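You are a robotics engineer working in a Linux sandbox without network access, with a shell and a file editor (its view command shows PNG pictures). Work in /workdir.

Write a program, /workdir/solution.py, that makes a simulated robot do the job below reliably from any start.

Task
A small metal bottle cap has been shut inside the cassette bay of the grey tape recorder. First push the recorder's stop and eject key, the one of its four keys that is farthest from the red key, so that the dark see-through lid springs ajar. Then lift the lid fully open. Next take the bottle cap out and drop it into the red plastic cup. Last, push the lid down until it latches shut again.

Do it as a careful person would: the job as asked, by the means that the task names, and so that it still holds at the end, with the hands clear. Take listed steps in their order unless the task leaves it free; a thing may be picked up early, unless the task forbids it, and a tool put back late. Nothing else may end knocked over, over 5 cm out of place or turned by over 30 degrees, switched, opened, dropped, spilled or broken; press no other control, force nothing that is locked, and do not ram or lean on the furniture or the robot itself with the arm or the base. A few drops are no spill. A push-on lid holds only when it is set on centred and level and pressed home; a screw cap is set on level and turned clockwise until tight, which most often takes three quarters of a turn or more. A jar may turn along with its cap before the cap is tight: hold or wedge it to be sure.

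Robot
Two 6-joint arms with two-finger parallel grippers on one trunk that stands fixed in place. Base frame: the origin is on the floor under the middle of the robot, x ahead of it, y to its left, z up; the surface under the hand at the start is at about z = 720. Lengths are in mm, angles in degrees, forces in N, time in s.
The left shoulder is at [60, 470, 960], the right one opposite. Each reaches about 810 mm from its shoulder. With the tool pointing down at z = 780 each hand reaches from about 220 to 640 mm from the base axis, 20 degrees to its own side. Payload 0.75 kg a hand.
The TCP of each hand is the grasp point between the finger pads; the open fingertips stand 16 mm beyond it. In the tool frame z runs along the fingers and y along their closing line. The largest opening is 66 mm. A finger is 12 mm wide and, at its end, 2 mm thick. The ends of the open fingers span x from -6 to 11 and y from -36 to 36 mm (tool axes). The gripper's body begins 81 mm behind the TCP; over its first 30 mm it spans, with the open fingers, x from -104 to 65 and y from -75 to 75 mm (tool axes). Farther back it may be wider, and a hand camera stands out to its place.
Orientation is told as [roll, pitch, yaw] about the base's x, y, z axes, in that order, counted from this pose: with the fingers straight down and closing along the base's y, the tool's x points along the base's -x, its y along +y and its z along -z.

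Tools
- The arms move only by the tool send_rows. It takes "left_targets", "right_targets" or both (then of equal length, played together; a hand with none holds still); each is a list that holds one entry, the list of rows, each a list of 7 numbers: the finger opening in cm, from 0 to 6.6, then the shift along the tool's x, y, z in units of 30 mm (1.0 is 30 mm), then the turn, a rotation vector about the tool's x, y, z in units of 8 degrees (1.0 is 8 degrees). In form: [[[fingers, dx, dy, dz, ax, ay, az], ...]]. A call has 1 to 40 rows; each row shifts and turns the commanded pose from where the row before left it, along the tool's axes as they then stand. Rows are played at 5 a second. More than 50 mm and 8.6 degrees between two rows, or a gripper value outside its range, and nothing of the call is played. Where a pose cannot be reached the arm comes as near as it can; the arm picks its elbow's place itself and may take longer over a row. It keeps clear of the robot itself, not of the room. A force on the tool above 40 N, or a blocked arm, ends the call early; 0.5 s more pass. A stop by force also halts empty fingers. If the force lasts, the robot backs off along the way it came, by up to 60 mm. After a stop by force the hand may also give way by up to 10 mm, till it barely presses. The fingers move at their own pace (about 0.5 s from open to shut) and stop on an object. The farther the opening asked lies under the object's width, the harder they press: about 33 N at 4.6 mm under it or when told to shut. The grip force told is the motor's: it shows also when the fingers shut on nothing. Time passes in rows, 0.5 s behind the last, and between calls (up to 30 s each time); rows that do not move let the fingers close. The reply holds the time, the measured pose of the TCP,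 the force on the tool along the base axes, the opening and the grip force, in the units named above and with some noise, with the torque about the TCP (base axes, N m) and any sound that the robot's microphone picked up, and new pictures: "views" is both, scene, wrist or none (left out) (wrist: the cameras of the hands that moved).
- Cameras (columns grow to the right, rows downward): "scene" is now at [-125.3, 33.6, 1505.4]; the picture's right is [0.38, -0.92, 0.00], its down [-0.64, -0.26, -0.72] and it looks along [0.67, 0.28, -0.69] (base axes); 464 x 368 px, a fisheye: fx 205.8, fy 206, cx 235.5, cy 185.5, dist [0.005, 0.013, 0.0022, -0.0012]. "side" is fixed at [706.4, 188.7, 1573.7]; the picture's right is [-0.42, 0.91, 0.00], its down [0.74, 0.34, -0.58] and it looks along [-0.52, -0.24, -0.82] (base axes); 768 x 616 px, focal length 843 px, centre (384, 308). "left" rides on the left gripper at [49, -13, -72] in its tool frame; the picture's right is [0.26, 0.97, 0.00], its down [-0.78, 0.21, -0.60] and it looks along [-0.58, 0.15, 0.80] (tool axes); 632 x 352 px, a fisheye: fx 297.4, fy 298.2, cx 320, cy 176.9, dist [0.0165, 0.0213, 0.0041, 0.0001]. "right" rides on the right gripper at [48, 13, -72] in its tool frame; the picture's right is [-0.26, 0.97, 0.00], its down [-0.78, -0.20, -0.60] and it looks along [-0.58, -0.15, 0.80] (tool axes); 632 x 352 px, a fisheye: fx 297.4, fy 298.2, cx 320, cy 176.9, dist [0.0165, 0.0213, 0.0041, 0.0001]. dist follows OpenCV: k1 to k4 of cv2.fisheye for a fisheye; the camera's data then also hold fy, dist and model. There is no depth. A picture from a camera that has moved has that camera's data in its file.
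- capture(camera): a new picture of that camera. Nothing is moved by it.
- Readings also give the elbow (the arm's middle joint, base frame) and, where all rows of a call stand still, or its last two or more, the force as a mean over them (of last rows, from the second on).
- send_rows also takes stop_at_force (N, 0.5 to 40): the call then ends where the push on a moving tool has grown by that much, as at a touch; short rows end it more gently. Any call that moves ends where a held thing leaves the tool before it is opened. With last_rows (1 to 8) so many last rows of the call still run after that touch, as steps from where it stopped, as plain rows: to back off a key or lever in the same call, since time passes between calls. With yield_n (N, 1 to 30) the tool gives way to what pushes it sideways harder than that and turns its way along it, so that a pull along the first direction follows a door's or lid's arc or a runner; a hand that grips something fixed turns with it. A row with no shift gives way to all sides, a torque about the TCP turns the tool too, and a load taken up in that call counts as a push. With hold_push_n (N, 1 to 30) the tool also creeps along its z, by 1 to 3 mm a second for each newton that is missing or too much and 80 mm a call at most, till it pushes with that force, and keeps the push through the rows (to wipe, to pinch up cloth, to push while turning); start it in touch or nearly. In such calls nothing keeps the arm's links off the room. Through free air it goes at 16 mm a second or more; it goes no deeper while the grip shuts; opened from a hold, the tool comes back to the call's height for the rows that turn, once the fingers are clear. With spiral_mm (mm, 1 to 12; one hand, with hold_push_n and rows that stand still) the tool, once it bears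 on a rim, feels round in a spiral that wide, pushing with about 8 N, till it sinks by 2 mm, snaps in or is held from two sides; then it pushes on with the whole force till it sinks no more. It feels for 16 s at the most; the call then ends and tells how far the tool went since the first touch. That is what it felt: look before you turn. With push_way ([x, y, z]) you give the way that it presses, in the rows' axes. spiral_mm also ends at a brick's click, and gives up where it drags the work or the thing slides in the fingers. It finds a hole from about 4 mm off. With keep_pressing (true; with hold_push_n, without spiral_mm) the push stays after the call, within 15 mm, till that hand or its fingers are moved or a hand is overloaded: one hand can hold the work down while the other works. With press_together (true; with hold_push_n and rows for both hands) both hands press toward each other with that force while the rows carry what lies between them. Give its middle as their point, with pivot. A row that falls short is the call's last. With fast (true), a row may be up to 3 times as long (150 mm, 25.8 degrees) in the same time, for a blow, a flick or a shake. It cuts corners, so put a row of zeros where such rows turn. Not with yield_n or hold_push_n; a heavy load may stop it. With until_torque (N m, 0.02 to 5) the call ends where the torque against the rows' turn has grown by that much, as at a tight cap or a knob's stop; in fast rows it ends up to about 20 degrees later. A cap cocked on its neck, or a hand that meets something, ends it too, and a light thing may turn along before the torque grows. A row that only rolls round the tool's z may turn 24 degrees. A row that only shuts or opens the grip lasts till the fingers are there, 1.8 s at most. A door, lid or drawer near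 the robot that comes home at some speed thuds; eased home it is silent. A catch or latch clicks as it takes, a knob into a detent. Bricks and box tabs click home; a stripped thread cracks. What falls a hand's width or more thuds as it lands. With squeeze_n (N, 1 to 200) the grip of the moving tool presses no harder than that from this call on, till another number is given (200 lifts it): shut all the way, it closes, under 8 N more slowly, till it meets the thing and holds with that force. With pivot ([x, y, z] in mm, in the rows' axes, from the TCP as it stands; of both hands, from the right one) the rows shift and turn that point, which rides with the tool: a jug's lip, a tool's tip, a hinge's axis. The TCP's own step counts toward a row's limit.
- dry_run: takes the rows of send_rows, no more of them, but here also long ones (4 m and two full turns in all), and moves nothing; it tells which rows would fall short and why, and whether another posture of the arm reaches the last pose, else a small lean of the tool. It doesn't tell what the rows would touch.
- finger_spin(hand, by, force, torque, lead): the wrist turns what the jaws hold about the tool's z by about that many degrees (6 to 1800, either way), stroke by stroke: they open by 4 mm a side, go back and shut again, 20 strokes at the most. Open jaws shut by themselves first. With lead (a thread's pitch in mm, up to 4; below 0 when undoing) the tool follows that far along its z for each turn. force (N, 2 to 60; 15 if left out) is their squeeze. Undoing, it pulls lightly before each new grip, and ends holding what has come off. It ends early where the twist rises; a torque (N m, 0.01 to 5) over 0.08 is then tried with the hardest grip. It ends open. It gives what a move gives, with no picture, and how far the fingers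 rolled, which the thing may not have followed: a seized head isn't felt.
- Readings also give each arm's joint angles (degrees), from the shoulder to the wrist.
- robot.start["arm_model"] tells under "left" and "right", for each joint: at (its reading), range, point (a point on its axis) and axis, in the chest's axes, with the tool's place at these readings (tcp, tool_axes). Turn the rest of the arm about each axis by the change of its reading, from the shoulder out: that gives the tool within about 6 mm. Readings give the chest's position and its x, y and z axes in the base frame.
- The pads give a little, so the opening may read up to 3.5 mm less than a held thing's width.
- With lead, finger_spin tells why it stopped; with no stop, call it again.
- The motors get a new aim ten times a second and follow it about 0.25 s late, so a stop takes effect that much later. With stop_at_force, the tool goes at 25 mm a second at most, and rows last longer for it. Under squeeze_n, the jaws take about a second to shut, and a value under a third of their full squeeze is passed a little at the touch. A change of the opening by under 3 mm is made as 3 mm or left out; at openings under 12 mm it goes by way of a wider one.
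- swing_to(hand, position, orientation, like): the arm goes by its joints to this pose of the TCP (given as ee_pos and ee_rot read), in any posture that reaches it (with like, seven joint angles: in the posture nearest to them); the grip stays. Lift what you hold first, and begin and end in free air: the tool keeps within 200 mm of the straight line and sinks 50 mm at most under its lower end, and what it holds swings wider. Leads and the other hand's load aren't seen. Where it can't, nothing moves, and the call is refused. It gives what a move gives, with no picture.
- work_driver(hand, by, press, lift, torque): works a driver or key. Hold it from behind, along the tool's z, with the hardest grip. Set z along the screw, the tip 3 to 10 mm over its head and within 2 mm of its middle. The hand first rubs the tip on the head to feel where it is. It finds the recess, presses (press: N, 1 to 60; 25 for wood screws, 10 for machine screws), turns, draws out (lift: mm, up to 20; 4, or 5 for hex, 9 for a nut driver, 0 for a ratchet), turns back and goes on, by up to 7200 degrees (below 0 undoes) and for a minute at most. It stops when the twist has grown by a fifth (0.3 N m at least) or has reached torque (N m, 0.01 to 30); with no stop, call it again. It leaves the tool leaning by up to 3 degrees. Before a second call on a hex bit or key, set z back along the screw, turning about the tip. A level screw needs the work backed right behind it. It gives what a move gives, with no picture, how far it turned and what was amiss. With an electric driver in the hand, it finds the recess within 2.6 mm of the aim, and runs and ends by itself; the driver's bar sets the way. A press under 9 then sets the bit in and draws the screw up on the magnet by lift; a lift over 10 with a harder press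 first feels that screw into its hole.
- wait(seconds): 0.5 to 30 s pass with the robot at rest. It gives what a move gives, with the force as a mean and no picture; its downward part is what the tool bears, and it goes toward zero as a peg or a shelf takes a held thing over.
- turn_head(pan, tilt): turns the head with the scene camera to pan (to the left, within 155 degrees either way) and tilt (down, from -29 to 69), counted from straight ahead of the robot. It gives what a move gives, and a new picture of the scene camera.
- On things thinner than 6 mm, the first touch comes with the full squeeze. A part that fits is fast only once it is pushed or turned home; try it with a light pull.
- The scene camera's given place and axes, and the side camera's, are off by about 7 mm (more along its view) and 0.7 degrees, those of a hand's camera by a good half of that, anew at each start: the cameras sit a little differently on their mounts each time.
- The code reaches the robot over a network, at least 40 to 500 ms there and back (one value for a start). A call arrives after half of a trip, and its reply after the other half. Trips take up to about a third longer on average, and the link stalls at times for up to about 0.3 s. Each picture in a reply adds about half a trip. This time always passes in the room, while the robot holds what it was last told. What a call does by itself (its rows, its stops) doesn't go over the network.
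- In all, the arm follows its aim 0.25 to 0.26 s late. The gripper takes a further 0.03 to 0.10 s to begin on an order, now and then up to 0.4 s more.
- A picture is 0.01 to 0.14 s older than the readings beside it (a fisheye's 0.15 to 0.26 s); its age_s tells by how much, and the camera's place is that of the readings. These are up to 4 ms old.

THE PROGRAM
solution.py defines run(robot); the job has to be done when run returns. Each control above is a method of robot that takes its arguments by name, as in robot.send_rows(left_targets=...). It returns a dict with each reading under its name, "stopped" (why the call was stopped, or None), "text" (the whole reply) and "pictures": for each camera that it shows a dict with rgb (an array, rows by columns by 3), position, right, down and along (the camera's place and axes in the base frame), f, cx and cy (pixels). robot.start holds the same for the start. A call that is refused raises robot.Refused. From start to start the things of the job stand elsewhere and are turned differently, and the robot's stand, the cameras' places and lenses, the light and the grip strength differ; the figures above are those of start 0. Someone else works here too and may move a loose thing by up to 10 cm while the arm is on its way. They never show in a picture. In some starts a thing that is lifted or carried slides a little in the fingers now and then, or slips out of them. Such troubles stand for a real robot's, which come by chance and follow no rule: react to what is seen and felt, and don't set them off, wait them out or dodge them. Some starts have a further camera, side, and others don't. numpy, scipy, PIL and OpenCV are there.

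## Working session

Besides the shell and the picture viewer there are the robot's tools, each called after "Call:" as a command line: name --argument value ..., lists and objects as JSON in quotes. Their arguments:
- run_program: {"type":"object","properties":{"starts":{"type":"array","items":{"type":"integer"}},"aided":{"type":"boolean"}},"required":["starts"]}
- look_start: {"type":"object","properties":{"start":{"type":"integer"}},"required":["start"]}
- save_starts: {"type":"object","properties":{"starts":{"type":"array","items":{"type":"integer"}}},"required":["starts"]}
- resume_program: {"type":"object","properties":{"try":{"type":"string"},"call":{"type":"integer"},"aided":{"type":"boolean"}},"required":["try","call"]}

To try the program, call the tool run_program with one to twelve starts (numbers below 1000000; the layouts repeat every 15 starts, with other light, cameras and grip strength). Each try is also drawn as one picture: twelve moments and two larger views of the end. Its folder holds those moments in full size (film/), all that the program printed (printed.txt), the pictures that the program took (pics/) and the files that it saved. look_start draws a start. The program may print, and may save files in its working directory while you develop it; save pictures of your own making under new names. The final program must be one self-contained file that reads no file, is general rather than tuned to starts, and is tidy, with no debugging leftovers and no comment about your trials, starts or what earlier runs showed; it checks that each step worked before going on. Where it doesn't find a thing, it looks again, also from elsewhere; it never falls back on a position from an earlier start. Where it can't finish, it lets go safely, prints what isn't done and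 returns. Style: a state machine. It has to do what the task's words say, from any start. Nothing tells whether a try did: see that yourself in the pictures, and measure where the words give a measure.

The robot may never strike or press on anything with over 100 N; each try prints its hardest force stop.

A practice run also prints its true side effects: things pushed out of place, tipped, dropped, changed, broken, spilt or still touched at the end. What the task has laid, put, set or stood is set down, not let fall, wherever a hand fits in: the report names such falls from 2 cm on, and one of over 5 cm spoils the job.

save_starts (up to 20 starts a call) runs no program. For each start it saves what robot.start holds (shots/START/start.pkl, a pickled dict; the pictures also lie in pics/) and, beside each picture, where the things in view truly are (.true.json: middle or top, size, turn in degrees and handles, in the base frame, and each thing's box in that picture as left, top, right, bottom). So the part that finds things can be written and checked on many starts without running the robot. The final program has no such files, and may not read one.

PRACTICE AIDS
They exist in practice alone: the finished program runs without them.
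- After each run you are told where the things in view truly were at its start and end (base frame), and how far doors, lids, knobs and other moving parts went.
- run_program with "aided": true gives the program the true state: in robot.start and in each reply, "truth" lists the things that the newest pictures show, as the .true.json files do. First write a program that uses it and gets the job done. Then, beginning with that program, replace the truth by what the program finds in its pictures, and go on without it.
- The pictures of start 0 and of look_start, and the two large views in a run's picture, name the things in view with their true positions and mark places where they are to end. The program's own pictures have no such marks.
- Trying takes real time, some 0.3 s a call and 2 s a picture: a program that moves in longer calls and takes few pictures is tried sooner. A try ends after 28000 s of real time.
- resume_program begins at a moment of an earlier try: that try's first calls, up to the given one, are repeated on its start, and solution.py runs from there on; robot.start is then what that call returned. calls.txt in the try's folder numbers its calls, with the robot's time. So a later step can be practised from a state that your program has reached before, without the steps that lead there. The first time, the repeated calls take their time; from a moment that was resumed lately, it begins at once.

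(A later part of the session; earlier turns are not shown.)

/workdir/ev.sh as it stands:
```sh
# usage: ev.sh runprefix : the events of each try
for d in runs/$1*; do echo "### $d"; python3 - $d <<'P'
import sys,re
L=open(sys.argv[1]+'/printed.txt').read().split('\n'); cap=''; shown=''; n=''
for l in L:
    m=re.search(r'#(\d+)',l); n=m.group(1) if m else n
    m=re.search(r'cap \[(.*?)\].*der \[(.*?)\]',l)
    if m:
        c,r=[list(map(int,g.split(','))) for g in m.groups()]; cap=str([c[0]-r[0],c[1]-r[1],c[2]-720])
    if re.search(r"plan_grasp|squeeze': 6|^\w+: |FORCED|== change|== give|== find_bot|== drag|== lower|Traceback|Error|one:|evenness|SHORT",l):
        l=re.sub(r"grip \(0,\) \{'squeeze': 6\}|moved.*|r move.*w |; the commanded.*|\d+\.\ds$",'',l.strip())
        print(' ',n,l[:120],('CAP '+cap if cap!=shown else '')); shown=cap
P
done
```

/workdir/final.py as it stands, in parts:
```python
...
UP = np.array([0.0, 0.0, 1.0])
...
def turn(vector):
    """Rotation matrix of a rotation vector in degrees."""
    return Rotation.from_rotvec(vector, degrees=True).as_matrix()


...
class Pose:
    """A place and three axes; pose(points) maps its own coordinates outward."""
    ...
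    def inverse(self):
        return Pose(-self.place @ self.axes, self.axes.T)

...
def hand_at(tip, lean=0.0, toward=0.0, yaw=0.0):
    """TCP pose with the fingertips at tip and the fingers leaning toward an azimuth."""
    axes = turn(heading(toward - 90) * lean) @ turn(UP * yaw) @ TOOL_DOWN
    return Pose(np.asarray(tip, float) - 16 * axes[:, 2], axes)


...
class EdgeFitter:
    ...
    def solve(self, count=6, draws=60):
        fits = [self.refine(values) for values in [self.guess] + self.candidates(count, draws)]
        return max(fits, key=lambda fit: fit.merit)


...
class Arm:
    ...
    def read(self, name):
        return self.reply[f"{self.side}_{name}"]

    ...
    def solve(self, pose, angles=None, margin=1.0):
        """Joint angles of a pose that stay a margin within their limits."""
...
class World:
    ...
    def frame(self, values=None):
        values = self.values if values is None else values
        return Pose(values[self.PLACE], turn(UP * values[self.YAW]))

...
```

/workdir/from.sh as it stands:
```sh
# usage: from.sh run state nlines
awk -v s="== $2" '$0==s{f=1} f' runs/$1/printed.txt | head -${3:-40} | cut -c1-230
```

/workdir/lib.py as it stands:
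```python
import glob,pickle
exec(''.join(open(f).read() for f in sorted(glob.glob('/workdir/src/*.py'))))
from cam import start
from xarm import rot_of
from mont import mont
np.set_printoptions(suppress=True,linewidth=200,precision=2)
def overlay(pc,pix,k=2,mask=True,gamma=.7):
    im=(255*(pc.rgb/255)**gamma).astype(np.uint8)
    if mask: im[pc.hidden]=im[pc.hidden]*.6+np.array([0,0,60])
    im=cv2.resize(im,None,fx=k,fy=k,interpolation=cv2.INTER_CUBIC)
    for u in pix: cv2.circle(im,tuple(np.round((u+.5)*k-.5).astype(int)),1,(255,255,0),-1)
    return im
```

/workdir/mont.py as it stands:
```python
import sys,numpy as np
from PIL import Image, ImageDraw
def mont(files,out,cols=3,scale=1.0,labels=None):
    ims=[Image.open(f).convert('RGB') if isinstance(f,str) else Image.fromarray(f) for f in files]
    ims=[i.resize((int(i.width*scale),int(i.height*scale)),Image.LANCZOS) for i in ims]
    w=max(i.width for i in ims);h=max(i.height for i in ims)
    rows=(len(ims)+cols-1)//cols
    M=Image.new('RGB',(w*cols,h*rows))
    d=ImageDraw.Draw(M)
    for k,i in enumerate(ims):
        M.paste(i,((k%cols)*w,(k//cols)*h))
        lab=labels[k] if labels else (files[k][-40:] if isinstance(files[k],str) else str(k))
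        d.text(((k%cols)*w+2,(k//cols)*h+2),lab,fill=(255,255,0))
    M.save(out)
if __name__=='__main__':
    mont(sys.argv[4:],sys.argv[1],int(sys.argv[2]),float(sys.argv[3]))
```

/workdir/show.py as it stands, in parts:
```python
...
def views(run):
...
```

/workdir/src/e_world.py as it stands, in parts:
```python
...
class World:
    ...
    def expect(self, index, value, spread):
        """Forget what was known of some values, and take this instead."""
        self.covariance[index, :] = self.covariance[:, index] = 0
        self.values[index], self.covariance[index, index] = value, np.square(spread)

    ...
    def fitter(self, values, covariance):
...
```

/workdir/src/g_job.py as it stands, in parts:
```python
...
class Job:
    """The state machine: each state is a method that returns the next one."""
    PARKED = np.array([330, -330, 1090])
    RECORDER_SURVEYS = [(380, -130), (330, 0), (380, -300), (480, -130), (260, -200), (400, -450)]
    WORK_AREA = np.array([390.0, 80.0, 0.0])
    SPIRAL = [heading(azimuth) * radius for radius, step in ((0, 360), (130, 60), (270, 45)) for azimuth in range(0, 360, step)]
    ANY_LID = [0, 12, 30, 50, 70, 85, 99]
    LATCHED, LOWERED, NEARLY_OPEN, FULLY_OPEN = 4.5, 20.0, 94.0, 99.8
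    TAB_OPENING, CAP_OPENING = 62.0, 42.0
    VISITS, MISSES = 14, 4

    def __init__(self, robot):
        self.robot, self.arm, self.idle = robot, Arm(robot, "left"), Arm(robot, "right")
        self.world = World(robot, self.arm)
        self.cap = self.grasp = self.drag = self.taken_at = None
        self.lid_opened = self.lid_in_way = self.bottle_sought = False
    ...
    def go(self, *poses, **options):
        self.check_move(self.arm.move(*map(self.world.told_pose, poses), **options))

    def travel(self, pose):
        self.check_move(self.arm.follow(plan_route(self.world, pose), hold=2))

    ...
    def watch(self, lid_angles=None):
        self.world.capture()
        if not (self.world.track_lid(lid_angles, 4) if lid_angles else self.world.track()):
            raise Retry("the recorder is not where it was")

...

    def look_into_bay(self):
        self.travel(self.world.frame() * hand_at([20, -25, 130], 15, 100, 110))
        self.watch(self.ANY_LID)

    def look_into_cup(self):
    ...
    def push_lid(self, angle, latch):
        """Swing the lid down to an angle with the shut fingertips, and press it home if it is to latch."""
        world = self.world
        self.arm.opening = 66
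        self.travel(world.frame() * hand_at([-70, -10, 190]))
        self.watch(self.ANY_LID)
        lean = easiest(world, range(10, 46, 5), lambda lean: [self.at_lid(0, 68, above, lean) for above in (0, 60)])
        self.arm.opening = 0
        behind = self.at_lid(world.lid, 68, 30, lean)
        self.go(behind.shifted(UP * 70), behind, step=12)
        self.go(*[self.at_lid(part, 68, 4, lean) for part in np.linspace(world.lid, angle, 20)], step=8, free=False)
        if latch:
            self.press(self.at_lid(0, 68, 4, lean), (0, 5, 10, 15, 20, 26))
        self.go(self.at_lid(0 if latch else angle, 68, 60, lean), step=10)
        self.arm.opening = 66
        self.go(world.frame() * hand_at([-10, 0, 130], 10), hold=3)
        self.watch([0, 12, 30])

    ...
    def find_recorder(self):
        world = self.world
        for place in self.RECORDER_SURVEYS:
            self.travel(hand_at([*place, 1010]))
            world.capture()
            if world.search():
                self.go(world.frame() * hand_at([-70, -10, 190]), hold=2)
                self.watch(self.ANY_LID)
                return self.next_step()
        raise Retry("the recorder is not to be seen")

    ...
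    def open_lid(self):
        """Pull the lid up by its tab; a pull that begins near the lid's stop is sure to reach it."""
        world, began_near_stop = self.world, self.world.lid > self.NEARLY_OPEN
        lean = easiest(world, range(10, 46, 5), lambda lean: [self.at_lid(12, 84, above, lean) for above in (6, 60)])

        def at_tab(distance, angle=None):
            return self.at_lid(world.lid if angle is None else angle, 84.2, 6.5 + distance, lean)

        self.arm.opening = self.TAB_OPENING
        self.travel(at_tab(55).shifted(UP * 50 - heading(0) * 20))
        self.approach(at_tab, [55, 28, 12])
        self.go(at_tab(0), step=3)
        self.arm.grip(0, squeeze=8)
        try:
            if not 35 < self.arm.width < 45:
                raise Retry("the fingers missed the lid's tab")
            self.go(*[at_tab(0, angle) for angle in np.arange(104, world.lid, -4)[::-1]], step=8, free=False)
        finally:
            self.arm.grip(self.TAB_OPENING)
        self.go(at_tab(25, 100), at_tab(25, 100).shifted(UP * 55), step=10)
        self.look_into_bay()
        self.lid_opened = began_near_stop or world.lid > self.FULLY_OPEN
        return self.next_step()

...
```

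Call:
run_program --starts '[14,1,10]' --aided true

```text
start 14: the program ran to its end; ended at 837 s after 268 calls; force stops 0; side effects: none; picture: runs/024_start14/film.png
truly, at the start (base frame, mm): tape stop and eject button middle [582.0, -129.0, 777.0], slid to -0.0 (shut 0.0, open 4.0); cassette lid middle [516.0, -180.0, 775.0], turned to -0.0 degrees (shut 0.0, open 100.0); plastic cup middle [352.0, 54.0, 770.0], turned -110.0 degrees; lid middle [370.0, 170.0, 930.0], turned 90.0 degrees; water bottle middle [370.0, 170.0, 826.0], turned 90.0 degrees; recorder plug middle [360.0, -60.0, 754.0], turned 90.0 degrees; recorder cord middle [476.0, -48.0, 733.0]; headphones middle [516.0, -435.0, 758.0], turned -90.0 degrees; tape record button middle [582.0, -231.0, 777.0], slid to -0.0 (shut 0.0, open 4.0); tape recorder middle [490.0, -180.0, 746.0], turned 90.0 degrees; tape play button middle [582.0, -197.0, 777.0], slid to -0.0 (shut 0.0, open 4.0); tape rewind button middle [582.0, -163.0, 777.0], slid to -0.0 (shut 0.0, open 4.0); flight case plug middle [360.0, -550.0, 754.0], turned 90.0 degrees; record cleaning mat middle [650.0, 85.0, 721.0], turned 90.0 degrees; flight case cord middle [478.0, -617.0, 735.0]
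truly, at the end (base frame, mm): tape stop and eject button middle [580.0, -129.0, 777.0], slid to -0.0 (shut 0.0, open 4.0); cassette lid middle [515.0, -180.0, 775.0], turned to -0.0 degrees (shut 0.0, open 100.0); plastic cup middle [352.0, 54.0, 770.0], turned -110.0 degrees; tape play button middle [581.0, -197.0, 777.0], slid to -0.0 (shut 0.0, open 4.0); tape rewind button middle [581.0, -163.0, 777.0], slid to -0.0 (shut 0.0, open 4.0); tape record button middle [581.0, -231.0, 777.0], slid to -0.0 (shut 0.0, open 4.0); tape recorder middle [489.0, -180.0, 746.0], turned 90.0 degrees; lid middle [370.0, 170.0, 930.0], turned 90.0 degrees; recorder plug middle [360.0, -60.0, 754.0], turned 90.0 degrees; recorder cord middle [475.0, -48.0, 733.0]; headphones middle [516.0, -435.0, 758.0], turned -90.0 degrees; water bottle middle [370.0, 170.0, 826.0], turned 90.0 degrees; cassette middle [740.0, -160.0, 725.0], turned 81.0 degrees; cassette middle [715.0, -300.0, 725.0], turned 107.0 degrees; record cleaning mat middle [650.0, 85.0, 721.0], turned 90.0 degrees; sponge middle [730.0, -450.0, 736.0]
truly, parts that move: tape stop and eject button slides from 0 (shut) to 4 (open) mm: -0 at the start, -0 to 3.8 on the way, -0 at the end; cassette lid turns from 0 (shut) to 100 (open) degrees: -0 at the start, -0 to 100 on the way, -0 at the end; tape record button slides from 0 (shut) to 4 (open) mm: -0 at the start, -0 to -0 on the way, -0 at the end; tape play button slides from 0 (shut) to 4 (open) mm: -0 at the start, -0 to -0 on the way, -0 at the end; tape rewind button slides from 0 (shut) to 4 (open) mm: -0 at the start, -0 to -0 on the way, -0 at the end
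                                                                                                                                                                                                                                                                                                                                                                                                                                                                                                                                                                                                                                                                                                                                                                                                                                                                                                                                                                                                                                                                                                                                                                                                                                                                                                                                                                                                                                                                                                                                                                                                                                                                                                                                                                                                                                                                                                                                                                                                                                                                             
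change_hands find_recorder find_cup press_key open_lid open_lid back_off find_recorder open_lid find_cap plan_pick take_cap back_off find_recorder find_cap plan_pick find_bottle find_cap plan_pick take_cap back_off find_recorder find_cap plan_pick drag_cap find_cap plan_pick take_cap back_off find_recorder find_cap plan_pick take_cap back_off find_recorder find_cap plan_pick drag_cap find_cap plan_pick take_cap back_off find_recorder find_cap plan_pick take_cap drop_cap check_cup close_lid finish

start 1: the program ran to its end; ended at 222 s after 84 calls; force stops 0; side effects: none; picture: runs/024_start1/film.png
truly, at the start (base frame, mm): tape stop and eject button middle [582.0, -129.0, 777.0], slid to -0.0 (shut 0.0, open 4.0); cassette lid middle [516.0, -180.0, 775.0], turned to -0.0 degrees (shut 0.0, open 100.0); plastic cup middle [321.0, 56.0, 770.0], turned -172.0 degrees; lid middle [370.0, 170.0, 930.0], turned 90.0 degrees; water bottle middle [370.0, 170.0, 826.0], turned 90.0 degrees; recorder plug middle [360.0, -60.0, 754.0], turned 90.0 degrees; tape recorder middle [490.0, -180.0, 746.0], turned 90.0 degrees; headphones middle [516.0, -435.0, 758.0], turned -90.0 degrees; tape record button middle [582.0, -231.0, 777.0], slid to -0.0 (shut 0.0, open 4.0); tape play button middle [582.0, -197.0, 777.0], slid to -0.0 (shut 0.0, open 4.0); recorder cord middle [476.0, -48.0, 733.0]; tape rewind button middle [582.0, -163.0, 777.0], slid to -0.0 (shut 0.0, open 4.0); flight case plug middle [360.0, -550.0, 754.0], turned 90.0 degrees
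truly, at the end (base frame, mm): tape stop and eject button middle [581.0, -129.0, 777.0], slid to -0.0 (shut 0.0, open 4.0); cassette lid middle [515.0, -180.0, 775.0], turned to -0.0 degrees (shut 0.0, open 100.0); plastic cup middle [321.0, 56.0, 770.0], turned -172.0 degrees; tape rewind button middle [580.0, -163.0, 777.0], slid to -0.0 (shut 0.0, open 4.0); tape play button middle [580.0, -197.0, 777.0], slid to -0.0 (shut 0.0, open 4.0); tape record button middle [580.0, -231.0, 777.0], slid to -0.0 (shut 0.0, open 4.0); tape recorder middle [488.0, -180.0, 746.0], turned 90.0 degrees; lid middle [370.0, 170.0, 930.0], turned 90.0 degrees; recorder plug middle [360.0, -60.0, 754.0], turned 90.0 degrees; recorder cord middle [475.0, -48.0, 733.0]; headphones middle [516.0, -435.0, 758.0], turned -90.0 degrees; water bottle middle [370.0, 170.0, 826.0], turned 90.0 degrees; cassette middle [740.0, -160.0, 725.0], turned 81.0 degrees; cassette middle [715.0, -300.0, 725.0], turned 107.0 degrees; record cleaning mat middle [650.0, 85.0, 721.0], turned 90.0 degrees; sponge middle [730.0, -450.0, 736.0]
truly, parts that move: tape stop and eject button slides from 0 (shut) to 4 (open) mm: -0 at the start, -0 to 3.9 on the way, -0 at the end; cassette lid turns from 0 (shut) to 100 (open) degrees: -0 at the start, -0 to 100 on the way, -0 at the end; tape record button slides from 0 (shut) to 4 (open) mm: -0 at the start, -0 to -0 on the way, -0 at the end; tape play button slides from 0 (shut) to 4 (open) mm: -0 at the start, -0 to -0 on the way, -0 at the end; tape rewind button slides from 0 (shut) to 4 (open) mm: -0 at the start, -0 to -0 on the way, -0 at the end
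                                                                                                                                                                                                                                                                                                                                                                                                                                                                                                                                                                                                                                                                                                                                                                                                                                                                                                                                                                                                                                                                                                                                                                                                                                                                                                                                                                                                                                                                                                                                                                                                                                                                                                                                                                                                                                                                                                                                                                                                                                                                                                                                                                                                                                                                                                                                                                                                                                                               
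change_hands find_recorder find_cup press_key open_lid find_cap plan_pick take_cap back_off find_recorder find_cap close_lid finish

start 10: the program ran to its end; ended at 385 s after 157 calls; force stops 0; side effects: none; picture: runs/024_start10/film.png
truly, at the start (base frame, mm): tape stop and eject button middle [532.0, -79.0, 777.0], slid to -0.0 (shut 0.0, open 4.0); cassette lid middle [466.0, -130.0, 775.0], turned to -0.0 degrees (shut 0.0, open 100.0); plastic cup middle [370.0, 97.0, 770.0], turned 92.0 degrees; lid middle [320.0, 220.0, 930.0], turned 90.0 degrees; recorder plug middle [310.0, -10.0, 754.0], turned 90.0 degrees; water bottle middle [320.0, 220.0, 826.0], turned 90.0 degrees; recorder cord middle [426.0, 2.0, 733.0]; headphones middle [466.0, -385.0, 758.0], turned -90.0 degrees; tape record button middle [532.0, -181.0, 777.0], slid to -0.0 (shut 0.0, open 4.0); tape play button middle [532.0, -147.0, 777.0], slid to -0.0 (shut 0.0, open 4.0); tape recorder middle [440.0, -130.0, 746.0], turned 90.0 degrees; tape rewind button middle [532.0, -113.0, 777.0], slid to -0.0 (shut 0.0, open 4.0); flight case plug middle [310.0, -500.0, 754.0], turned 90.0 degrees; record cleaning mat middle [600.0, 135.0, 721.0], turned 90.0 degrees; cassette middle [665.0, -250.0, 725.0], turned 107.0 degrees; flight case cord middle [428.0, -567.0, 735.0]
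truly, at the end (base frame, mm): tape stop and eject button middle [531.0, -79.0, 777.0], slid to -0.0 (shut 0.0, open 4.0); cassette lid middle [466.0, -130.0, 775.0], turned to -0.0 degrees (shut 0.0, open 100.0); plastic cup middle [370.0, 97.0, 770.0], turned 92.0 degrees; lid middle [320.0, 220.0, 930.0], turned 90.0 degrees; tape play button middle [531.0, -147.0, 777.0], slid to -0.0 (shut 0.0, open 4.0); tape rewind button middle [531.0, -113.0, 777.0], slid to -0.0 (shut 0.0, open 4.0); tape record button middle [532.0, -181.0, 777.0], slid to -0.0 (shut 0.0, open 4.0); tape recorder middle [439.0, -130.0, 746.0], turned 90.0 degrees; recorder plug middle [310.0, -10.0, 754.0], turned 90.0 degrees; recorder cord middle [425.0, 2.0, 733.0]; water bottle middle [320.0, 220.0, 826.0], turned 90.0 degrees; headphones middle [466.0, -385.0, 758.0], turned -90.0 degrees; cassette middle [690.0, -110.0, 725.0], turned 81.0 degrees; cassette middle [665.0, -250.0, 725.0], turned 107.0 degrees; record cleaning mat middle [600.0, 135.0, 721.0], turned 90.0 degrees; sponge middle [680.0, -400.0, 736.0]
truly, parts that move: tape stop and eject button slides from 0 (shut) to 4 (open) mm: -0 at the start, -0 to 3.6 on the way, -0 at the end; cassette lid turns from 0 (shut) to 100 (open) degrees: -0 at the start, -0 to 100 on the way, -0 at the end; tape record button slides from 0 (shut) to 4 (open) mm: -0 at the start, -0 to -0 on the way, -0 at the end; tape play button slides from 0 (shut) to 4 (open) mm: -0 at the start, -0 to -0 on the way, -0 at the end; tape rewind button slides from 0 (shut) to 4 (open) mm: -0 at the start, -0 to -0 on the way, -0 at the end
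                                                                                                                                                                                                                                                                                                                                                                                                                                                                                                                                                                                                                                                                                                                                                                                                                                                                                                                                                                                                                                                                                                                                                                                                                                                                                                                                                                                                                                                                                                                                                                                                                                                                                                                                                                                                                                                                                                                                                                                                                                                                                                                                                                                                                                                                                                                   
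change_hands find_recorder find_cup press_key open_lid find_cap plan_pick take_cap back_off find_recorder find_cap plan_pick take_cap back_off find_recorder find_cap plan_pick take_cap back_off find_recorder find_cap plan_pick take_cap drop_cap check_cup close_lid finish
```

```bash
cd /workdir && sh ev.sh 024
```

```text
### runs/024_start1
   == change_hands 
  39 plan_grasp r [ 17.5  -1.  -18. ] lid 101 (30, 130, 1.1)  CAP [18, 0, 37]
  57 #57  w 29.1 F 5.6  
  61 FORCED DROP at [-172.   234.2  141.3] 15/16 
  61 drop_cap: the cap has left the fingers 
  74 cup evenness -0.18 [324.7  39.4 720.1] CAP [-163, 243, 7]
  84 Done: the cap is in the cup and the lid is latched. 
### runs/024_start10
   == change_hands 
  39 plan_grasp r [ 17.8  -0.6 -18. ] lid 101 (25, 135, 1.1)  CAP [18, 0, 37]
  53 #53  w 29.3 F 3.5  
  57 FORCED DROP at [ 14.6  42.5 155.5] 2/13 
  57 drop_cap: the cap has left the fingers 
  66 plan_grasp r [ 15.3   0.1 -18. ] lid 100 (35, 130, 1.8)  CAP [16, 1, 37]
  80 #80  w 29.3 F 4.7  
  84 FORCED DROP at [ 12.4  16.5 158.8] 1/13 
  84 drop_cap: the cap has left the fingers 
  93 plan_grasp r [ 13.4   0.3 -18. ] lid 100 (35, 130, 2.9)  CAP [14, 0, 37]
  107 #107  w 29.2 F 5.6  
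  111 FORCED DROP at [ -5.7  88.1 141.7] 4/13 
  111 drop_cap: the cap has left the fingers 
  120 plan_grasp r [  8.9  28.9 -18. ] lid 100 (15, 165, 4.7)  CAP [10, 26, 44]
  137 #137  w 28.3 F 8.0  
  148 cup evenness -0.06 [388.3  78.8 719.2] CAP [-72, 228, 7]
  157 Done: the cap is in the cup and the lid is latched. 
### runs/024_start14
   == change_hands 
  40 open_lid: the recorder is not where it was CAP [18, 0, 37]
  63 plan_grasp r [ 18.3   0.8 -18. ] lid 99 (25, 135, 1.4)  
  77 #77  w 28.4 F 8.6  
  81 FORCED DROP at [-152.4  209.6  162.4] 10/14 
  81 drop_cap: the cap has left the fingers 
  94 == find_bottle CAP [-58, 156, 3]
  100 plan_grasp r [-57.2 155.1 -52. ] lid 100 (10, 70, -0.9)  
  100 plan_grasp r [-57.2 155.1 -52. ] lid 20 (10, 70, -0.9)  
  109 take_cap: something is in the way of the fingers 
  121 plan_grasp r [-56.6 155.  -52. ] lid 100 (10, 0, -0.9)  
  121 plan_grasp r [-56.6 155.  -52. ] lid 20 (10, 0, -0.9)  
  121 plan_grasp drag (Grasp(lean=10, yaw=105, room=np.float64(1.8237541477683719)), 3, array([9, 9, 0]))  
  121 == drag_cap 
  137 plan_grasp r [-46.7 165.  -52. ] lid 100 (15, 85, -0.6)  CAP [-48, 165, 3]
  137 plan_grasp r [-46.7 165.  -52. ] lid 20 (15, 85, -0.6)  
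  153 #153  w 28.7 F 6.2  
  157 FORCED DROP at [-123.9  213.8  136.1] 13/19 
  157 drop_cap: the cap has left the fingers 
  168 plan_grasp r [-66.8 164.9 -52. ] lid 100 (10, 85, -0.9)  CAP [-66, 165, 3]
  168 plan_grasp r [-66.8 164.9 -52. ] lid 20 (10, 85, -0.9)  
  177 take_cap: something is in the way of the fingers 
  189 plan_grasp r [-66.7 164.7 -52. ] lid 100 (10, 105, -0.9)  
  189 plan_grasp r [-66.7 164.7 -52. ] lid 20 (10, 105, -0.9)  
  189 plan_grasp drag (Grasp(lean=15, yaw=100, room=np.float64(3.212666570954423)), 6, array([18, 18,  0]))  
  189 == drag_cap 
  206 plan_grasp r [-48.8 183.4 -52. ] lid 100 (20, 105, 2.4)  CAP [-49, 183, 3]
  219 #219  w 29.6 F 7.5  
  223 FORCED DROP at [-76.6 159.9 123. ] 0/7 
  223 drop_cap: the cap has left the fingers 
  234 plan_grasp r [-52.1 181.  -52. ] lid 101 (25, 110, 2.3)  CAP [-52, 181, 3]
  248 #248  w 29.6 F 8.3  
  259 cup evenness -0.09 [359.4  48.1 718.5] CAP [-140, 238, 7]
  268 Done: the cap is in the cup and the lid is latched. 
```

```bash
cd /workdir && sh from.sh 024_start14 open_lid 85; python3 show.py 024_start14 36,38,40,49,51,53,55,61 1 3
```

```text
== open_lid
  #24 t59 r move [ 526.5 -179.8  912.8] err [-0.3  0.4  0.9] w 62.1   
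  #25 t61 r move [ 546.5 -179.8  862.8] err [ 1.2  1.8 -0.5] w 62.1   
  #26 look  LID 12.2 cup [352, 54, 770] der [490, -180, 746]
     fit True [ 503.9 -184.8  770.3    2.1   10.     5.7   -2.8   -1.3    4.3   -0.2   -1.7] n 242 q 0.62
  #27 t65 r move [ 551.1 -180.2  837.7] err [1.8 1.2 2.7] w 62.1   
  #28 look  LID 12.2 cup [352, 54, 770] der [490, -180, 746]
     fit True [ 503.9 -184.9  770.3    2.    10.2    5.9   -2.4   -1.     4.    -0.5   -1.6] n 206 q 0.59
  #29 t69 r move [ 553.5 -180.5  822. ] err [-0.1  0.3  0.3] w 62.1   
  #30 look  LID 12.2 cup [352, 54, 770] der [490, -180, 746]
     fit True [ 503.9 -184.9  770.4    2.    10.4    5.6   -2.2   -0.8    4.1   -0.8   -1.6] n 175 q 0.55
  #31 t72 r move [ 555.8 -180.6  810.2] err [-1.7 -1.5 -1.4] w 62.1   
  #32 grip (0,) {'squeeze': 8} w 40.0 F 5.1 moved [1.7 1.8 0.3] 
  #33 t81 r move [ 438.3 -184.8  862. ] err [2.4 9.7 9.6] w 40.0   
  #34 grip (62.0,) {} w 62.1 F 0.0 moved [-2.8 -6.8 -8.4] 
  #35 t86 r move [ 419.6 -185.4  914.7] err [-0.8 -0.5 -2.2] w 62.1   
  #36 t94 r move [ 520.  -211.   916.6] err [ 1.4 -1.3  1.2] w 62.1   
  #37 look  LID 100.0 cap [508, -180, 757] cup [352, 54, 770] der [490, -180, 746]
     fit True [ 503.8 -185.   770.4    1.8   74.4   11.9   -6.6    4.1    2.8   -0.7   -3. ] n 385 q 0.49
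== open_lid
  #38 t106 r move [ 404.3 -180.5  927.5] err [ 0.1 -0.8 -1.4] w 62.1   
  #39 t108 r move [ 424.3 -180.5  877.5] err [-0.2 -0.6  2.1] w 62.1   
  #40 look  LID 100.0 cup [352, 54, 770] der [490, -180, 746]
     fit False [ 503.8 -184.9  770.4    1.9   74.1   16.8   -6.8   -3.4    4.1   -1.5   -1.7] n 125 q 0.48
open_lid: the recorder is not where it was
== back_off
  #41 grip (62.0,) {} w 62.1 F 0.1 moved [0.6 0.5 0.7] 
  #42 t113 r move [ 424.7 -180.6  974.2] err [-1.7 -1.3 -2.3] w 62.1   
== find_recorder
  #44 t117 r move [ 368.1 -123.4 1021.9] err [-0.9  1.1  1.9] w 66.1   
  #45 look  LID 100.0 cap [508, -180, 757] cup [352, 54, 770] der [490, -180, 746]
     fit True [ 502.4 -186.1  769.2    0.9   74.9    4.1    0.4    2.8    2.3    1.5   -2.7] n 564 q 0.56
  #46 t126 r move [ 428.4 -197.6  972.3] err [1.4 1.4 2.3] w 66.1   
  #47 look  LID 100.0 cap [508, -180, 757] cup [352, 54, 770] der [490, -180, 746]
     fit True [ 502.6 -185.2  769.3    0.9  100.1    5.2   -1.6    1.     3.2    0.5   -3.4] n 486 q 0.61
== open_lid
  #48 t134 r move [ 368.9 -185.2  901.5] err [-1.8 -1.3 -4.5] w 61.8   
  #49 t137 r move [ 388.9 -185.2  851.5] err [-0.2  0.5  1.6] w 61.8   
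  #50 look  LID 100.0 cap [508, -180, 757] cup [352, 54, 770] der [490, -180, 746]
     fit True [ 502.3 -185.8  769.3   -0.2  100.2    0.5  -13.1  -11.1    3.3    1.9   -4.2] n 197 q 0.52
  #51 t141 r move [ 419.8 -172.3  868.3] err [1.3 1.3 0.5] w 61.8   
  #52 look  LID 100.0 cap [508, -180, 757] cup [352, 54, 770] der [490, -180, 746]
     fit True [ 502.1 -186.   769.2   -0.5   99.9   -0.   -12.8  -11.7    3.6    1.1   -4.3] n 121 q 0.53
  #53 t144 r move [ 436.2 -172.7  871.9] err [-0.  -0.8 -0. ] w 61.8   
  #54 look  LID 100.0 cap [508, -180, 757] cup [352, 54, 770] der [490, -180, 746]
     fit True [ 502.  -186.1  769.2   -0.6   99.9   -0.2  -12.5  -11.2    3.7    1.    -4.4] n 97 q 0.51
  #55 t148 r move [ 448.2 -173.1  873.5] err [-1.   0.  -0.3] w 61.8   
  #56 grip (0,) {'squeeze': 8} w 40.0 F 6.9 moved [0.9 0.4 0. ] 
  #57 t153 r move [ 442.1 -173.1  871.3] err [2.6 0.7 1.7] w 40.0   
  #58 grip (62.0,) {} w 61.8 F 0.0 moved [-4.  -1.9 -2.9] 
  #59 t158 r move [ 423.4 -172.9  924.1] err [-1.  -1.  -3.3] w 61.8   
  #60 t166 r move [ 522.6 -202.9  925.9] err [ 1.6 -2.7  3.1] w 61.8   
  #61 look  LID 100.0 cap [507, -180, 757] cup [352, 54, 770] der [489, -180, 746]
     fit True [ 501.5 -186.9  769.2   -1.3   99.2   12.1  -10.4    1.2    3.2    0.2   -6. ] n 289 q 0.61
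== find_cap
  #62 t172 r move [ 509.4 -206.   913.4] err [ 1.4 -0.7  1.6] w 65.8   
  #63 look  LID 100.0 cap [507, -180, 757] cup [352, 54, 770] der [489, -180, 746]
     fit True [ 501.5 -186.9  769.2   -1.3   99.4   12.2   -9.9    1.6    3.1    0.2   -6.2] n 297 q 0.61
  caps [ 18.3   0.8 -18. ]
== plan_pick
  plan_grasp r [ 18.3   0.8 -18. ] lid 99 (25, 135, 1.4) 2.0s
== take_cap
  #64 t181 r move [ 496.6 -187.6  885.5] err [ 0.6 -0.7 -0. ] w 41.8   
  #65 t183 r move [ 509.4 -179.8  846.1] err [-0.5 -1.4 -0.4] w 41.8   
  #66 t185 r move [ 509.4 -179.8  811.1] err [-0.  -0.2 -2.1] w 41.8   
  #67 look  LID 100.0 cap [507, -180, 757] cup [352, 54, 770] der [489, -180, 746]
     fit True [ 501.6 -186.6  769.2   -1.    99.3   16.8   -8.5    0.     2.4    0.3   -5.8] n 262 q 0.62
  #68 t188 r move [ 506.1 -182.9  796. ] err [2.1 1.9 3.3] w 41.8   
  #69 look  LID 100.0 cap [507, -180, 757] cup [352, 54, 770] der [489, -180, 746]
     fit True [ 501.6 -186.6  769.2   -1.    99.4   17.4   -8.3    0.3    2.5    0.4   -5.8] n 263 q 0.61
  #70 t192 r move [ 505.1 -181.9  781.1] err [-1.4 -0.4 -1.9] w 41.8   
  #71 look  LID 100.0 cap [507, -180, 757] cup [352, 54, 770] der [489, -180, 746]
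     fit True [ 501.6 -186.6  769.2   -0.9   99.4   17.4   -8.2   -0.3    2.7    0.1   -6.1] n 240 q 0.60
  #72 t195 r move [ 505.4 -182.8  775. ] err [-1.  -1.3 -0.7] w 41.8   
  #73 look  LID 100.0 cap [507, -180, 757] cup [352, 54, 770] der [489, -180, 746]
     fit True [ 501.6 -186.6  769.2   -0.9   99.5   17.1   -8.3   -0.8    2.7   -0.    -6. ] n 228 q 0.56
  #74 t198 r move [ 505.  -181.9  767.1] err [ 1.4 -0.3  2.3] w 41.5   
  #75 t200 r move [ 505.  -181.9  764.6] err [ 1.6 -0.1  4.6] w 41.2   
  #76 look  LID 100.0 cap [507, -180, 757] cup [352, 54, 770] der [489, -180, 746]
  touch level -0.5 foot [array([ 18.4,  -0.2, -18.4])] hand [ 17.3   1.4 -15.3]
  #77 grip (0,) {'squeeze': 6} w 28.4 F 8.6 moved [0.8 1.5 0. ] 
  #78 t206 r move [ 505.  -181.9  788.6] err [-0.1 -0.4 -0.2] w 28.1   
  #79 t207 r move [ 505.  -181.9  848.6] err [-0.4  0.1 -1. ] w 28.1   
  plan_release [364.1  42.  718.3] None lean 15 turned 100 1.0s
  #81 grip (0,) {} w 0.6 F 0.1 moved [-0.1  0.4  1.3] 
```

View /workdir/v/a.png

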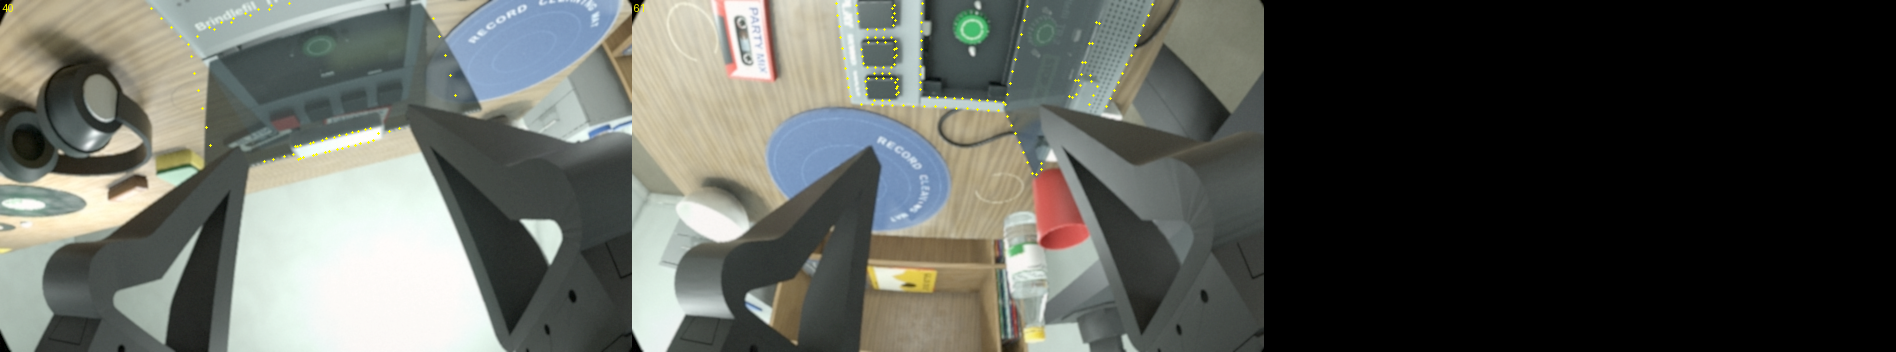

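```bash
cd /workdir && cat lib.py | head -30; cat > t48.py <<'P'
from show import *
import time
np.set_printoptions(suppress=True,precision=1,linewidth=200)
for e,W in views('024_start14'):
    if e['n'] in (37,45):
        v0,c0=W.values.copy(),W.covariance.copy()
        print(e['n'],v0,np.sqrt(c0.diagonal()))
        for a in Job.ANY_LID:
            W.expect(W.LID,a,4); t=time.time()
            f=W.fitter(W.values,W.covariance).solve(3); print(a,f.values,f.seen,'%.2f %.1f %.1fs'%(f.quality,f.merit,time.time()-t))
P
python3 t48.py; python3 show.py 024_start14 37,45 1.4 2
```

```text
import glob,pickle
exec(''.join(open(f).read() for f in sorted(glob.glob('/workdir/src/*.py'))))
from cam import start
from xarm import rot_of
from mont import mont
np.set_printoptions(suppress=True,linewidth=200,precision=2)
def overlay(pc,pix,k=2,mask=True,gamma=.7):
    im=(255*(pc.rgb/255)**gamma).astype(np.uint8)
    if mask: im[pc.hidden]=im[pc.hidden]*.6+np.array([0,0,60])
    im=cv2.resize(im,None,fx=k,fy=k,interpolation=cv2.INTER_CUBIC)
    for u in pix: cv2.circle(im,tuple(np.round((u+.5)*k-.5).astype(int)),1,(255,255,0),-1)
    return im
37 [ 503.9 -184.9  770.4    2.    10.4    5.6   -2.2   -0.8    4.1   -0.8   -1.6] [5.  5.2 4.3 1.  0.3 6.8 7.  6.3 1.9 1.9 2.2]
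0 [ 503.8 -185.   770.4    1.8    1.8   12.5   -6.7    3.6    2.8   -0.6   -2.7] 318 0.46 80.5 0.6s
12 [ 503.8 -185.   770.4    1.7   12.2   13.3   -7.3    3.3    3.1   -0.3   -2.9] 307 0.46 76.5 0.5s
30 [ 503.8 -185.   770.4    1.8   29.    12.4   -7.4    3.6    3.1   -0.6   -2.9] 311 0.47 82.3 0.5s
50 [ 503.8 -185.   770.4    1.8   48.2   11.6   -7.3    4.     3.    -0.8   -2.9] 375 0.43 85.7 0.5s
70 [ 503.8 -185.   770.4    1.8   74.4   11.9   -6.6    4.1    2.8   -0.7   -3. ] 385 0.49 110.2 0.5s
85 [ 503.8 -185.   770.4    1.7   88.2   13.8   -6.4    3.     2.9   -0.2   -3. ] 324 0.50 95.5 0.5s
99 [ 503.8 -185.   770.4    1.8  100.2   10.9   -6.1    1.2    3.2   -1.3   -3.3] 303 0.54 102.8 0.5s
45 [ 503.8 -185.   770.4    1.8   74.4   11.9   -6.6    4.1    2.8   -0.7   -3. ] [5.  5.2 4.3 1.1 0.5 8.  8.1 7.5 2.6 2.6 2.7]
0 [ 503.8 -185.   770.4    1.6    0.4    4.9   -4.7    3.8    3.3    1.4   -1.9] 556 0.54 188.4 0.7s
12 [ 503.8 -185.   770.4    1.7   10.7    5.1   -3.6    4.2    3.     1.5   -1.9] 533 0.55 187.7 0.6s
30 [ 503.8 -185.   770.4    1.6   27.2    4.5   -4.1    4.3    3.1    1.4   -1.9] 483 0.54 162.5 0.5s
50 [ 503.8 -185.1  770.4    1.5   50.7    3.    -4.5    3.6    3.2    1.2   -2. ] 505 0.53 166.4 0.6s
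70 [ 503.8 -185.   770.4    1.7   76.2    3.5   -2.7    3.     2.8    1.3   -1.9] 565 0.57 206.9 0.6s
85 [ 503.8 -185.   770.4    1.8   87.3    2.8   -1.5    1.9    2.5    1.1   -1.8] 611 0.58 231.7 0.6s
99 [ 503.8 -185.   770.4    1.7  100.     2.6   -2.7    1.9    2.8    1.    -1.9] 627 0.62 260.3 0.6s
```

View /workdir/v/a.png

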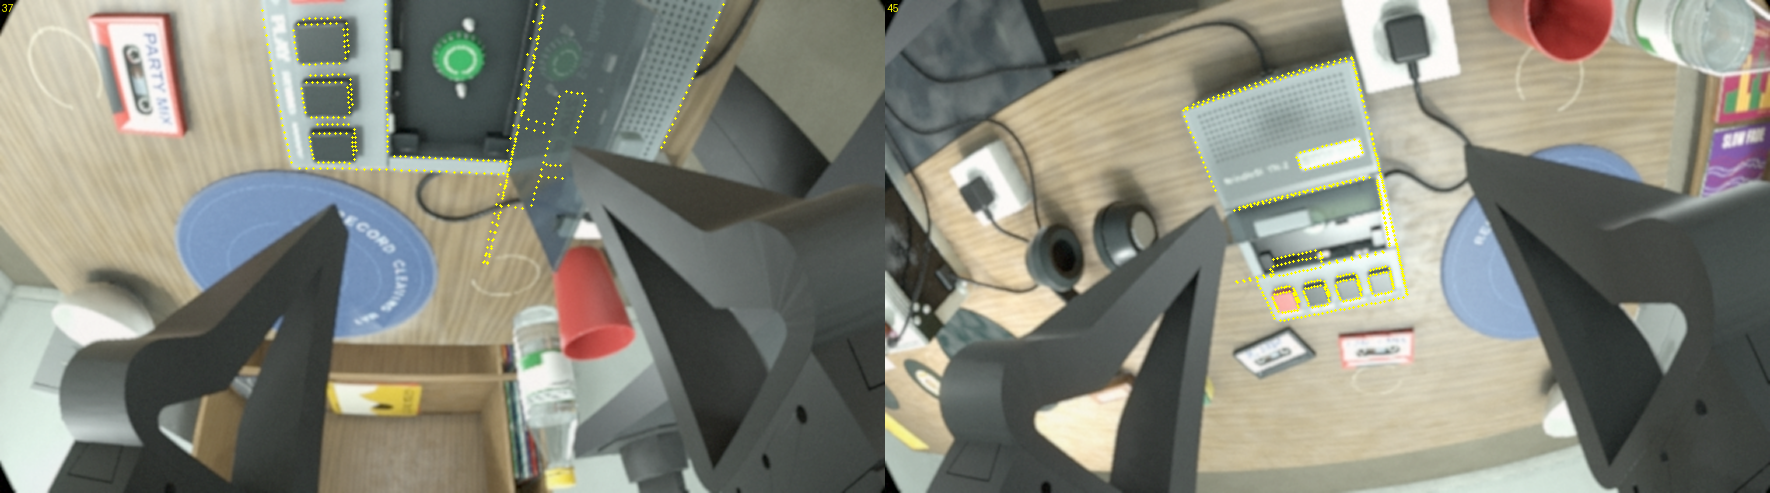

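```bash
cd /workdir && cat > t49.py <<'P'
from show import *
import os
np.set_printoptions(suppress=True,precision=1,linewidth=200)
res={'over':[],'bay':[]}
for d in sorted(glob.glob('runs/02[0-4]*'))+sorted(glob.glob('runs/01[7-9]*')):
    L=pickle.load(open(d+'/log.pkl','rb'))
    for e in L:
        if 'world' in e and 'fit' in e and e['world']['side']=='right':
            v=e['fit']['values']; told=Pose(*e['world']['told']); fr=Pose(v[:3],turn(UP*v[3]))
            tip=fr.inverse()(Pose(told.place+v[5:8],turn(v[8:])@told.axes)([0,0,16]))
            k='over' if np.linalg.norm(tip-[-70,-10,190])<25 else 'bay' if np.linalg.norm(tip-[20,-25,130])<25 else None
            t=[t for t in e['r'].get('truth') or [] if t['name']=='cassette lid']
            if k and t and t[0]['now']>5: res[k].append((d[5:],e['n'],t[0]['now'],v[4]))
for k,r in res.items():
    err=np.array([b-a for _,_,a,b in r]); print(k,len(r),np.percentile(err,[0,2,10,25,50,75,90,98,100]))
    print([(n,i,a,round(b,1)) for n,i,a,b in r if abs(a-b)>1.2])
P
python3 t49.py
```

```text
over 99 [-2.8 -2.4 -0.9 -0.4  0.1  0.6  1.   1.3  1.4]
[('021_start12', 111, 100.0, np.float64(101.4)), ('021_start12', 144, 16.3, np.float64(14.0)), ('021_start12', 181, 16.2, np.float64(14.1)), ('021_start12', 206, 16.2, np.float64(14.1)), ('021_start12', 238, 15.8, np.float64(13.0)), ('021_start12', 244, 15.8, np.float64(13.7)), ('021_start5', 172, 15.0, np.float64(12.6)), ('021_start5', 178, 15.0, np.float64(12.3)), ('021_start8', 252, 98.9, np.float64(100.2)), ('019_start2', 201, 100.0, np.float64(98.6)), ('019_start5', 93, 100.0, np.float64(101.3))]
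bay 127 [-25.6  -0.8  -0.1   0.5   0.9   1.1   1.3   1.7   2. ]
[('020_start1', 43, 100.0, np.float64(101.2)), ('020_start11', 37, 100.0, np.float64(101.3)), ('021_start12', 152, 16.3, np.float64(14.2)), ('021_start5', 69, 100.0, np.float64(101.3)), ('021_start8', 45, 98.9, np.float64(100.2)), ('021_start8', 47, 98.9, np.float64(100.1)), ('021_start8', 74, 98.9, np.float64(100.1)), ('022_start13', 37, 100.0, np.float64(101.2)), ('022_start7', 39, 100.0, np.float64(101.8)), ('022_start9', 37, 100.0, np.float64(101.4)), ('023_start7', 71, 100.0, np.float64(101.3)), ('024_start1', 37, 100.0, np.float64(102.0)), ('024_start1', 70, 100.0, np.float64(101.4)), ('024_start14', 37, 100.0, np.float64(74.4)), ('017_start16', 37, 100.0, np.float64(101.7)), ('017_start16', 39, 100.0, np.float64(101.2)), ('017_start2', 37, 100.0, np.float64(101.2)), ('017_start9', 37, 100.0, np.float64(101.2)), ('018_start16', 37, 100.0, np.float64(101.5)), ('018_start3', 61, 100.0, np.float64(101.3)), ('019_start2', 41, 100.0, np.float64(101.4)), ('019_start8', 45, 98.3, np.float64(99.6)), ('019_start8', 77, 98.3, np.float64(100.1))]
```

```bash
cd /workdir && python3 - <<'P'
p='src/g_job.py'; s=open(p).read()
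def rep(a,b):
    global s
    assert s.count(a)==1,(a,s.count(a)); s=s.replace(a,b)
rep("""    def look_into_bay(self):
        self.travel(self.world.frame() * hand_at([20, -25, 130], 15, 100, 110))
        self.watch(self.ANY_LID)
""","""    def look_at_lid(self):
        self.travel(self.world.frame() * hand_at([-70, -10, 190]))
        self.watch(self.ANY_LID)

    def look_into_bay(self):
        self.travel(self.world.frame() * hand_at([20, -25, 130], 15, 100, 110))
        self.watch()
""")
rep("""        self.travel(world.frame() * hand_at([-70, -10, 190]))
        self.watch(self.ANY_LID)
        lean =""","""        self.look_at_lid()
        lean =""")
rep("""                self.go(world.frame() * hand_at([-70, -10, 190]), hold=2)
                self.watch(self.ANY_LID)
""","""                self.look_at_lid()
""")
rep("""        self.look_into_bay()
        self.lid_opened""","""        self.look_at_lid()
        self.lid_opened""")
rep("4.5, 20.0, 94.0, 99.8","4.5, 20.0, 94.0, 99.3")
open(p,'w').write(s)
P
awk 'length>120{print FILENAME": "FNR": "length}' src/*.py; python3 -m pyflakes final.py 2>&1 | head
```

```text
src/c_fit.py: 113: 121
src/d_arm.py: 55: 123
src/e_world.py: 235: 121
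src/e_world.py: 249: 122
src/f_plan.py: 45: 121
src/g_job.py: 14: 128
src/g_job.py: 431: 121
python3.13: No module named pyflakes
```

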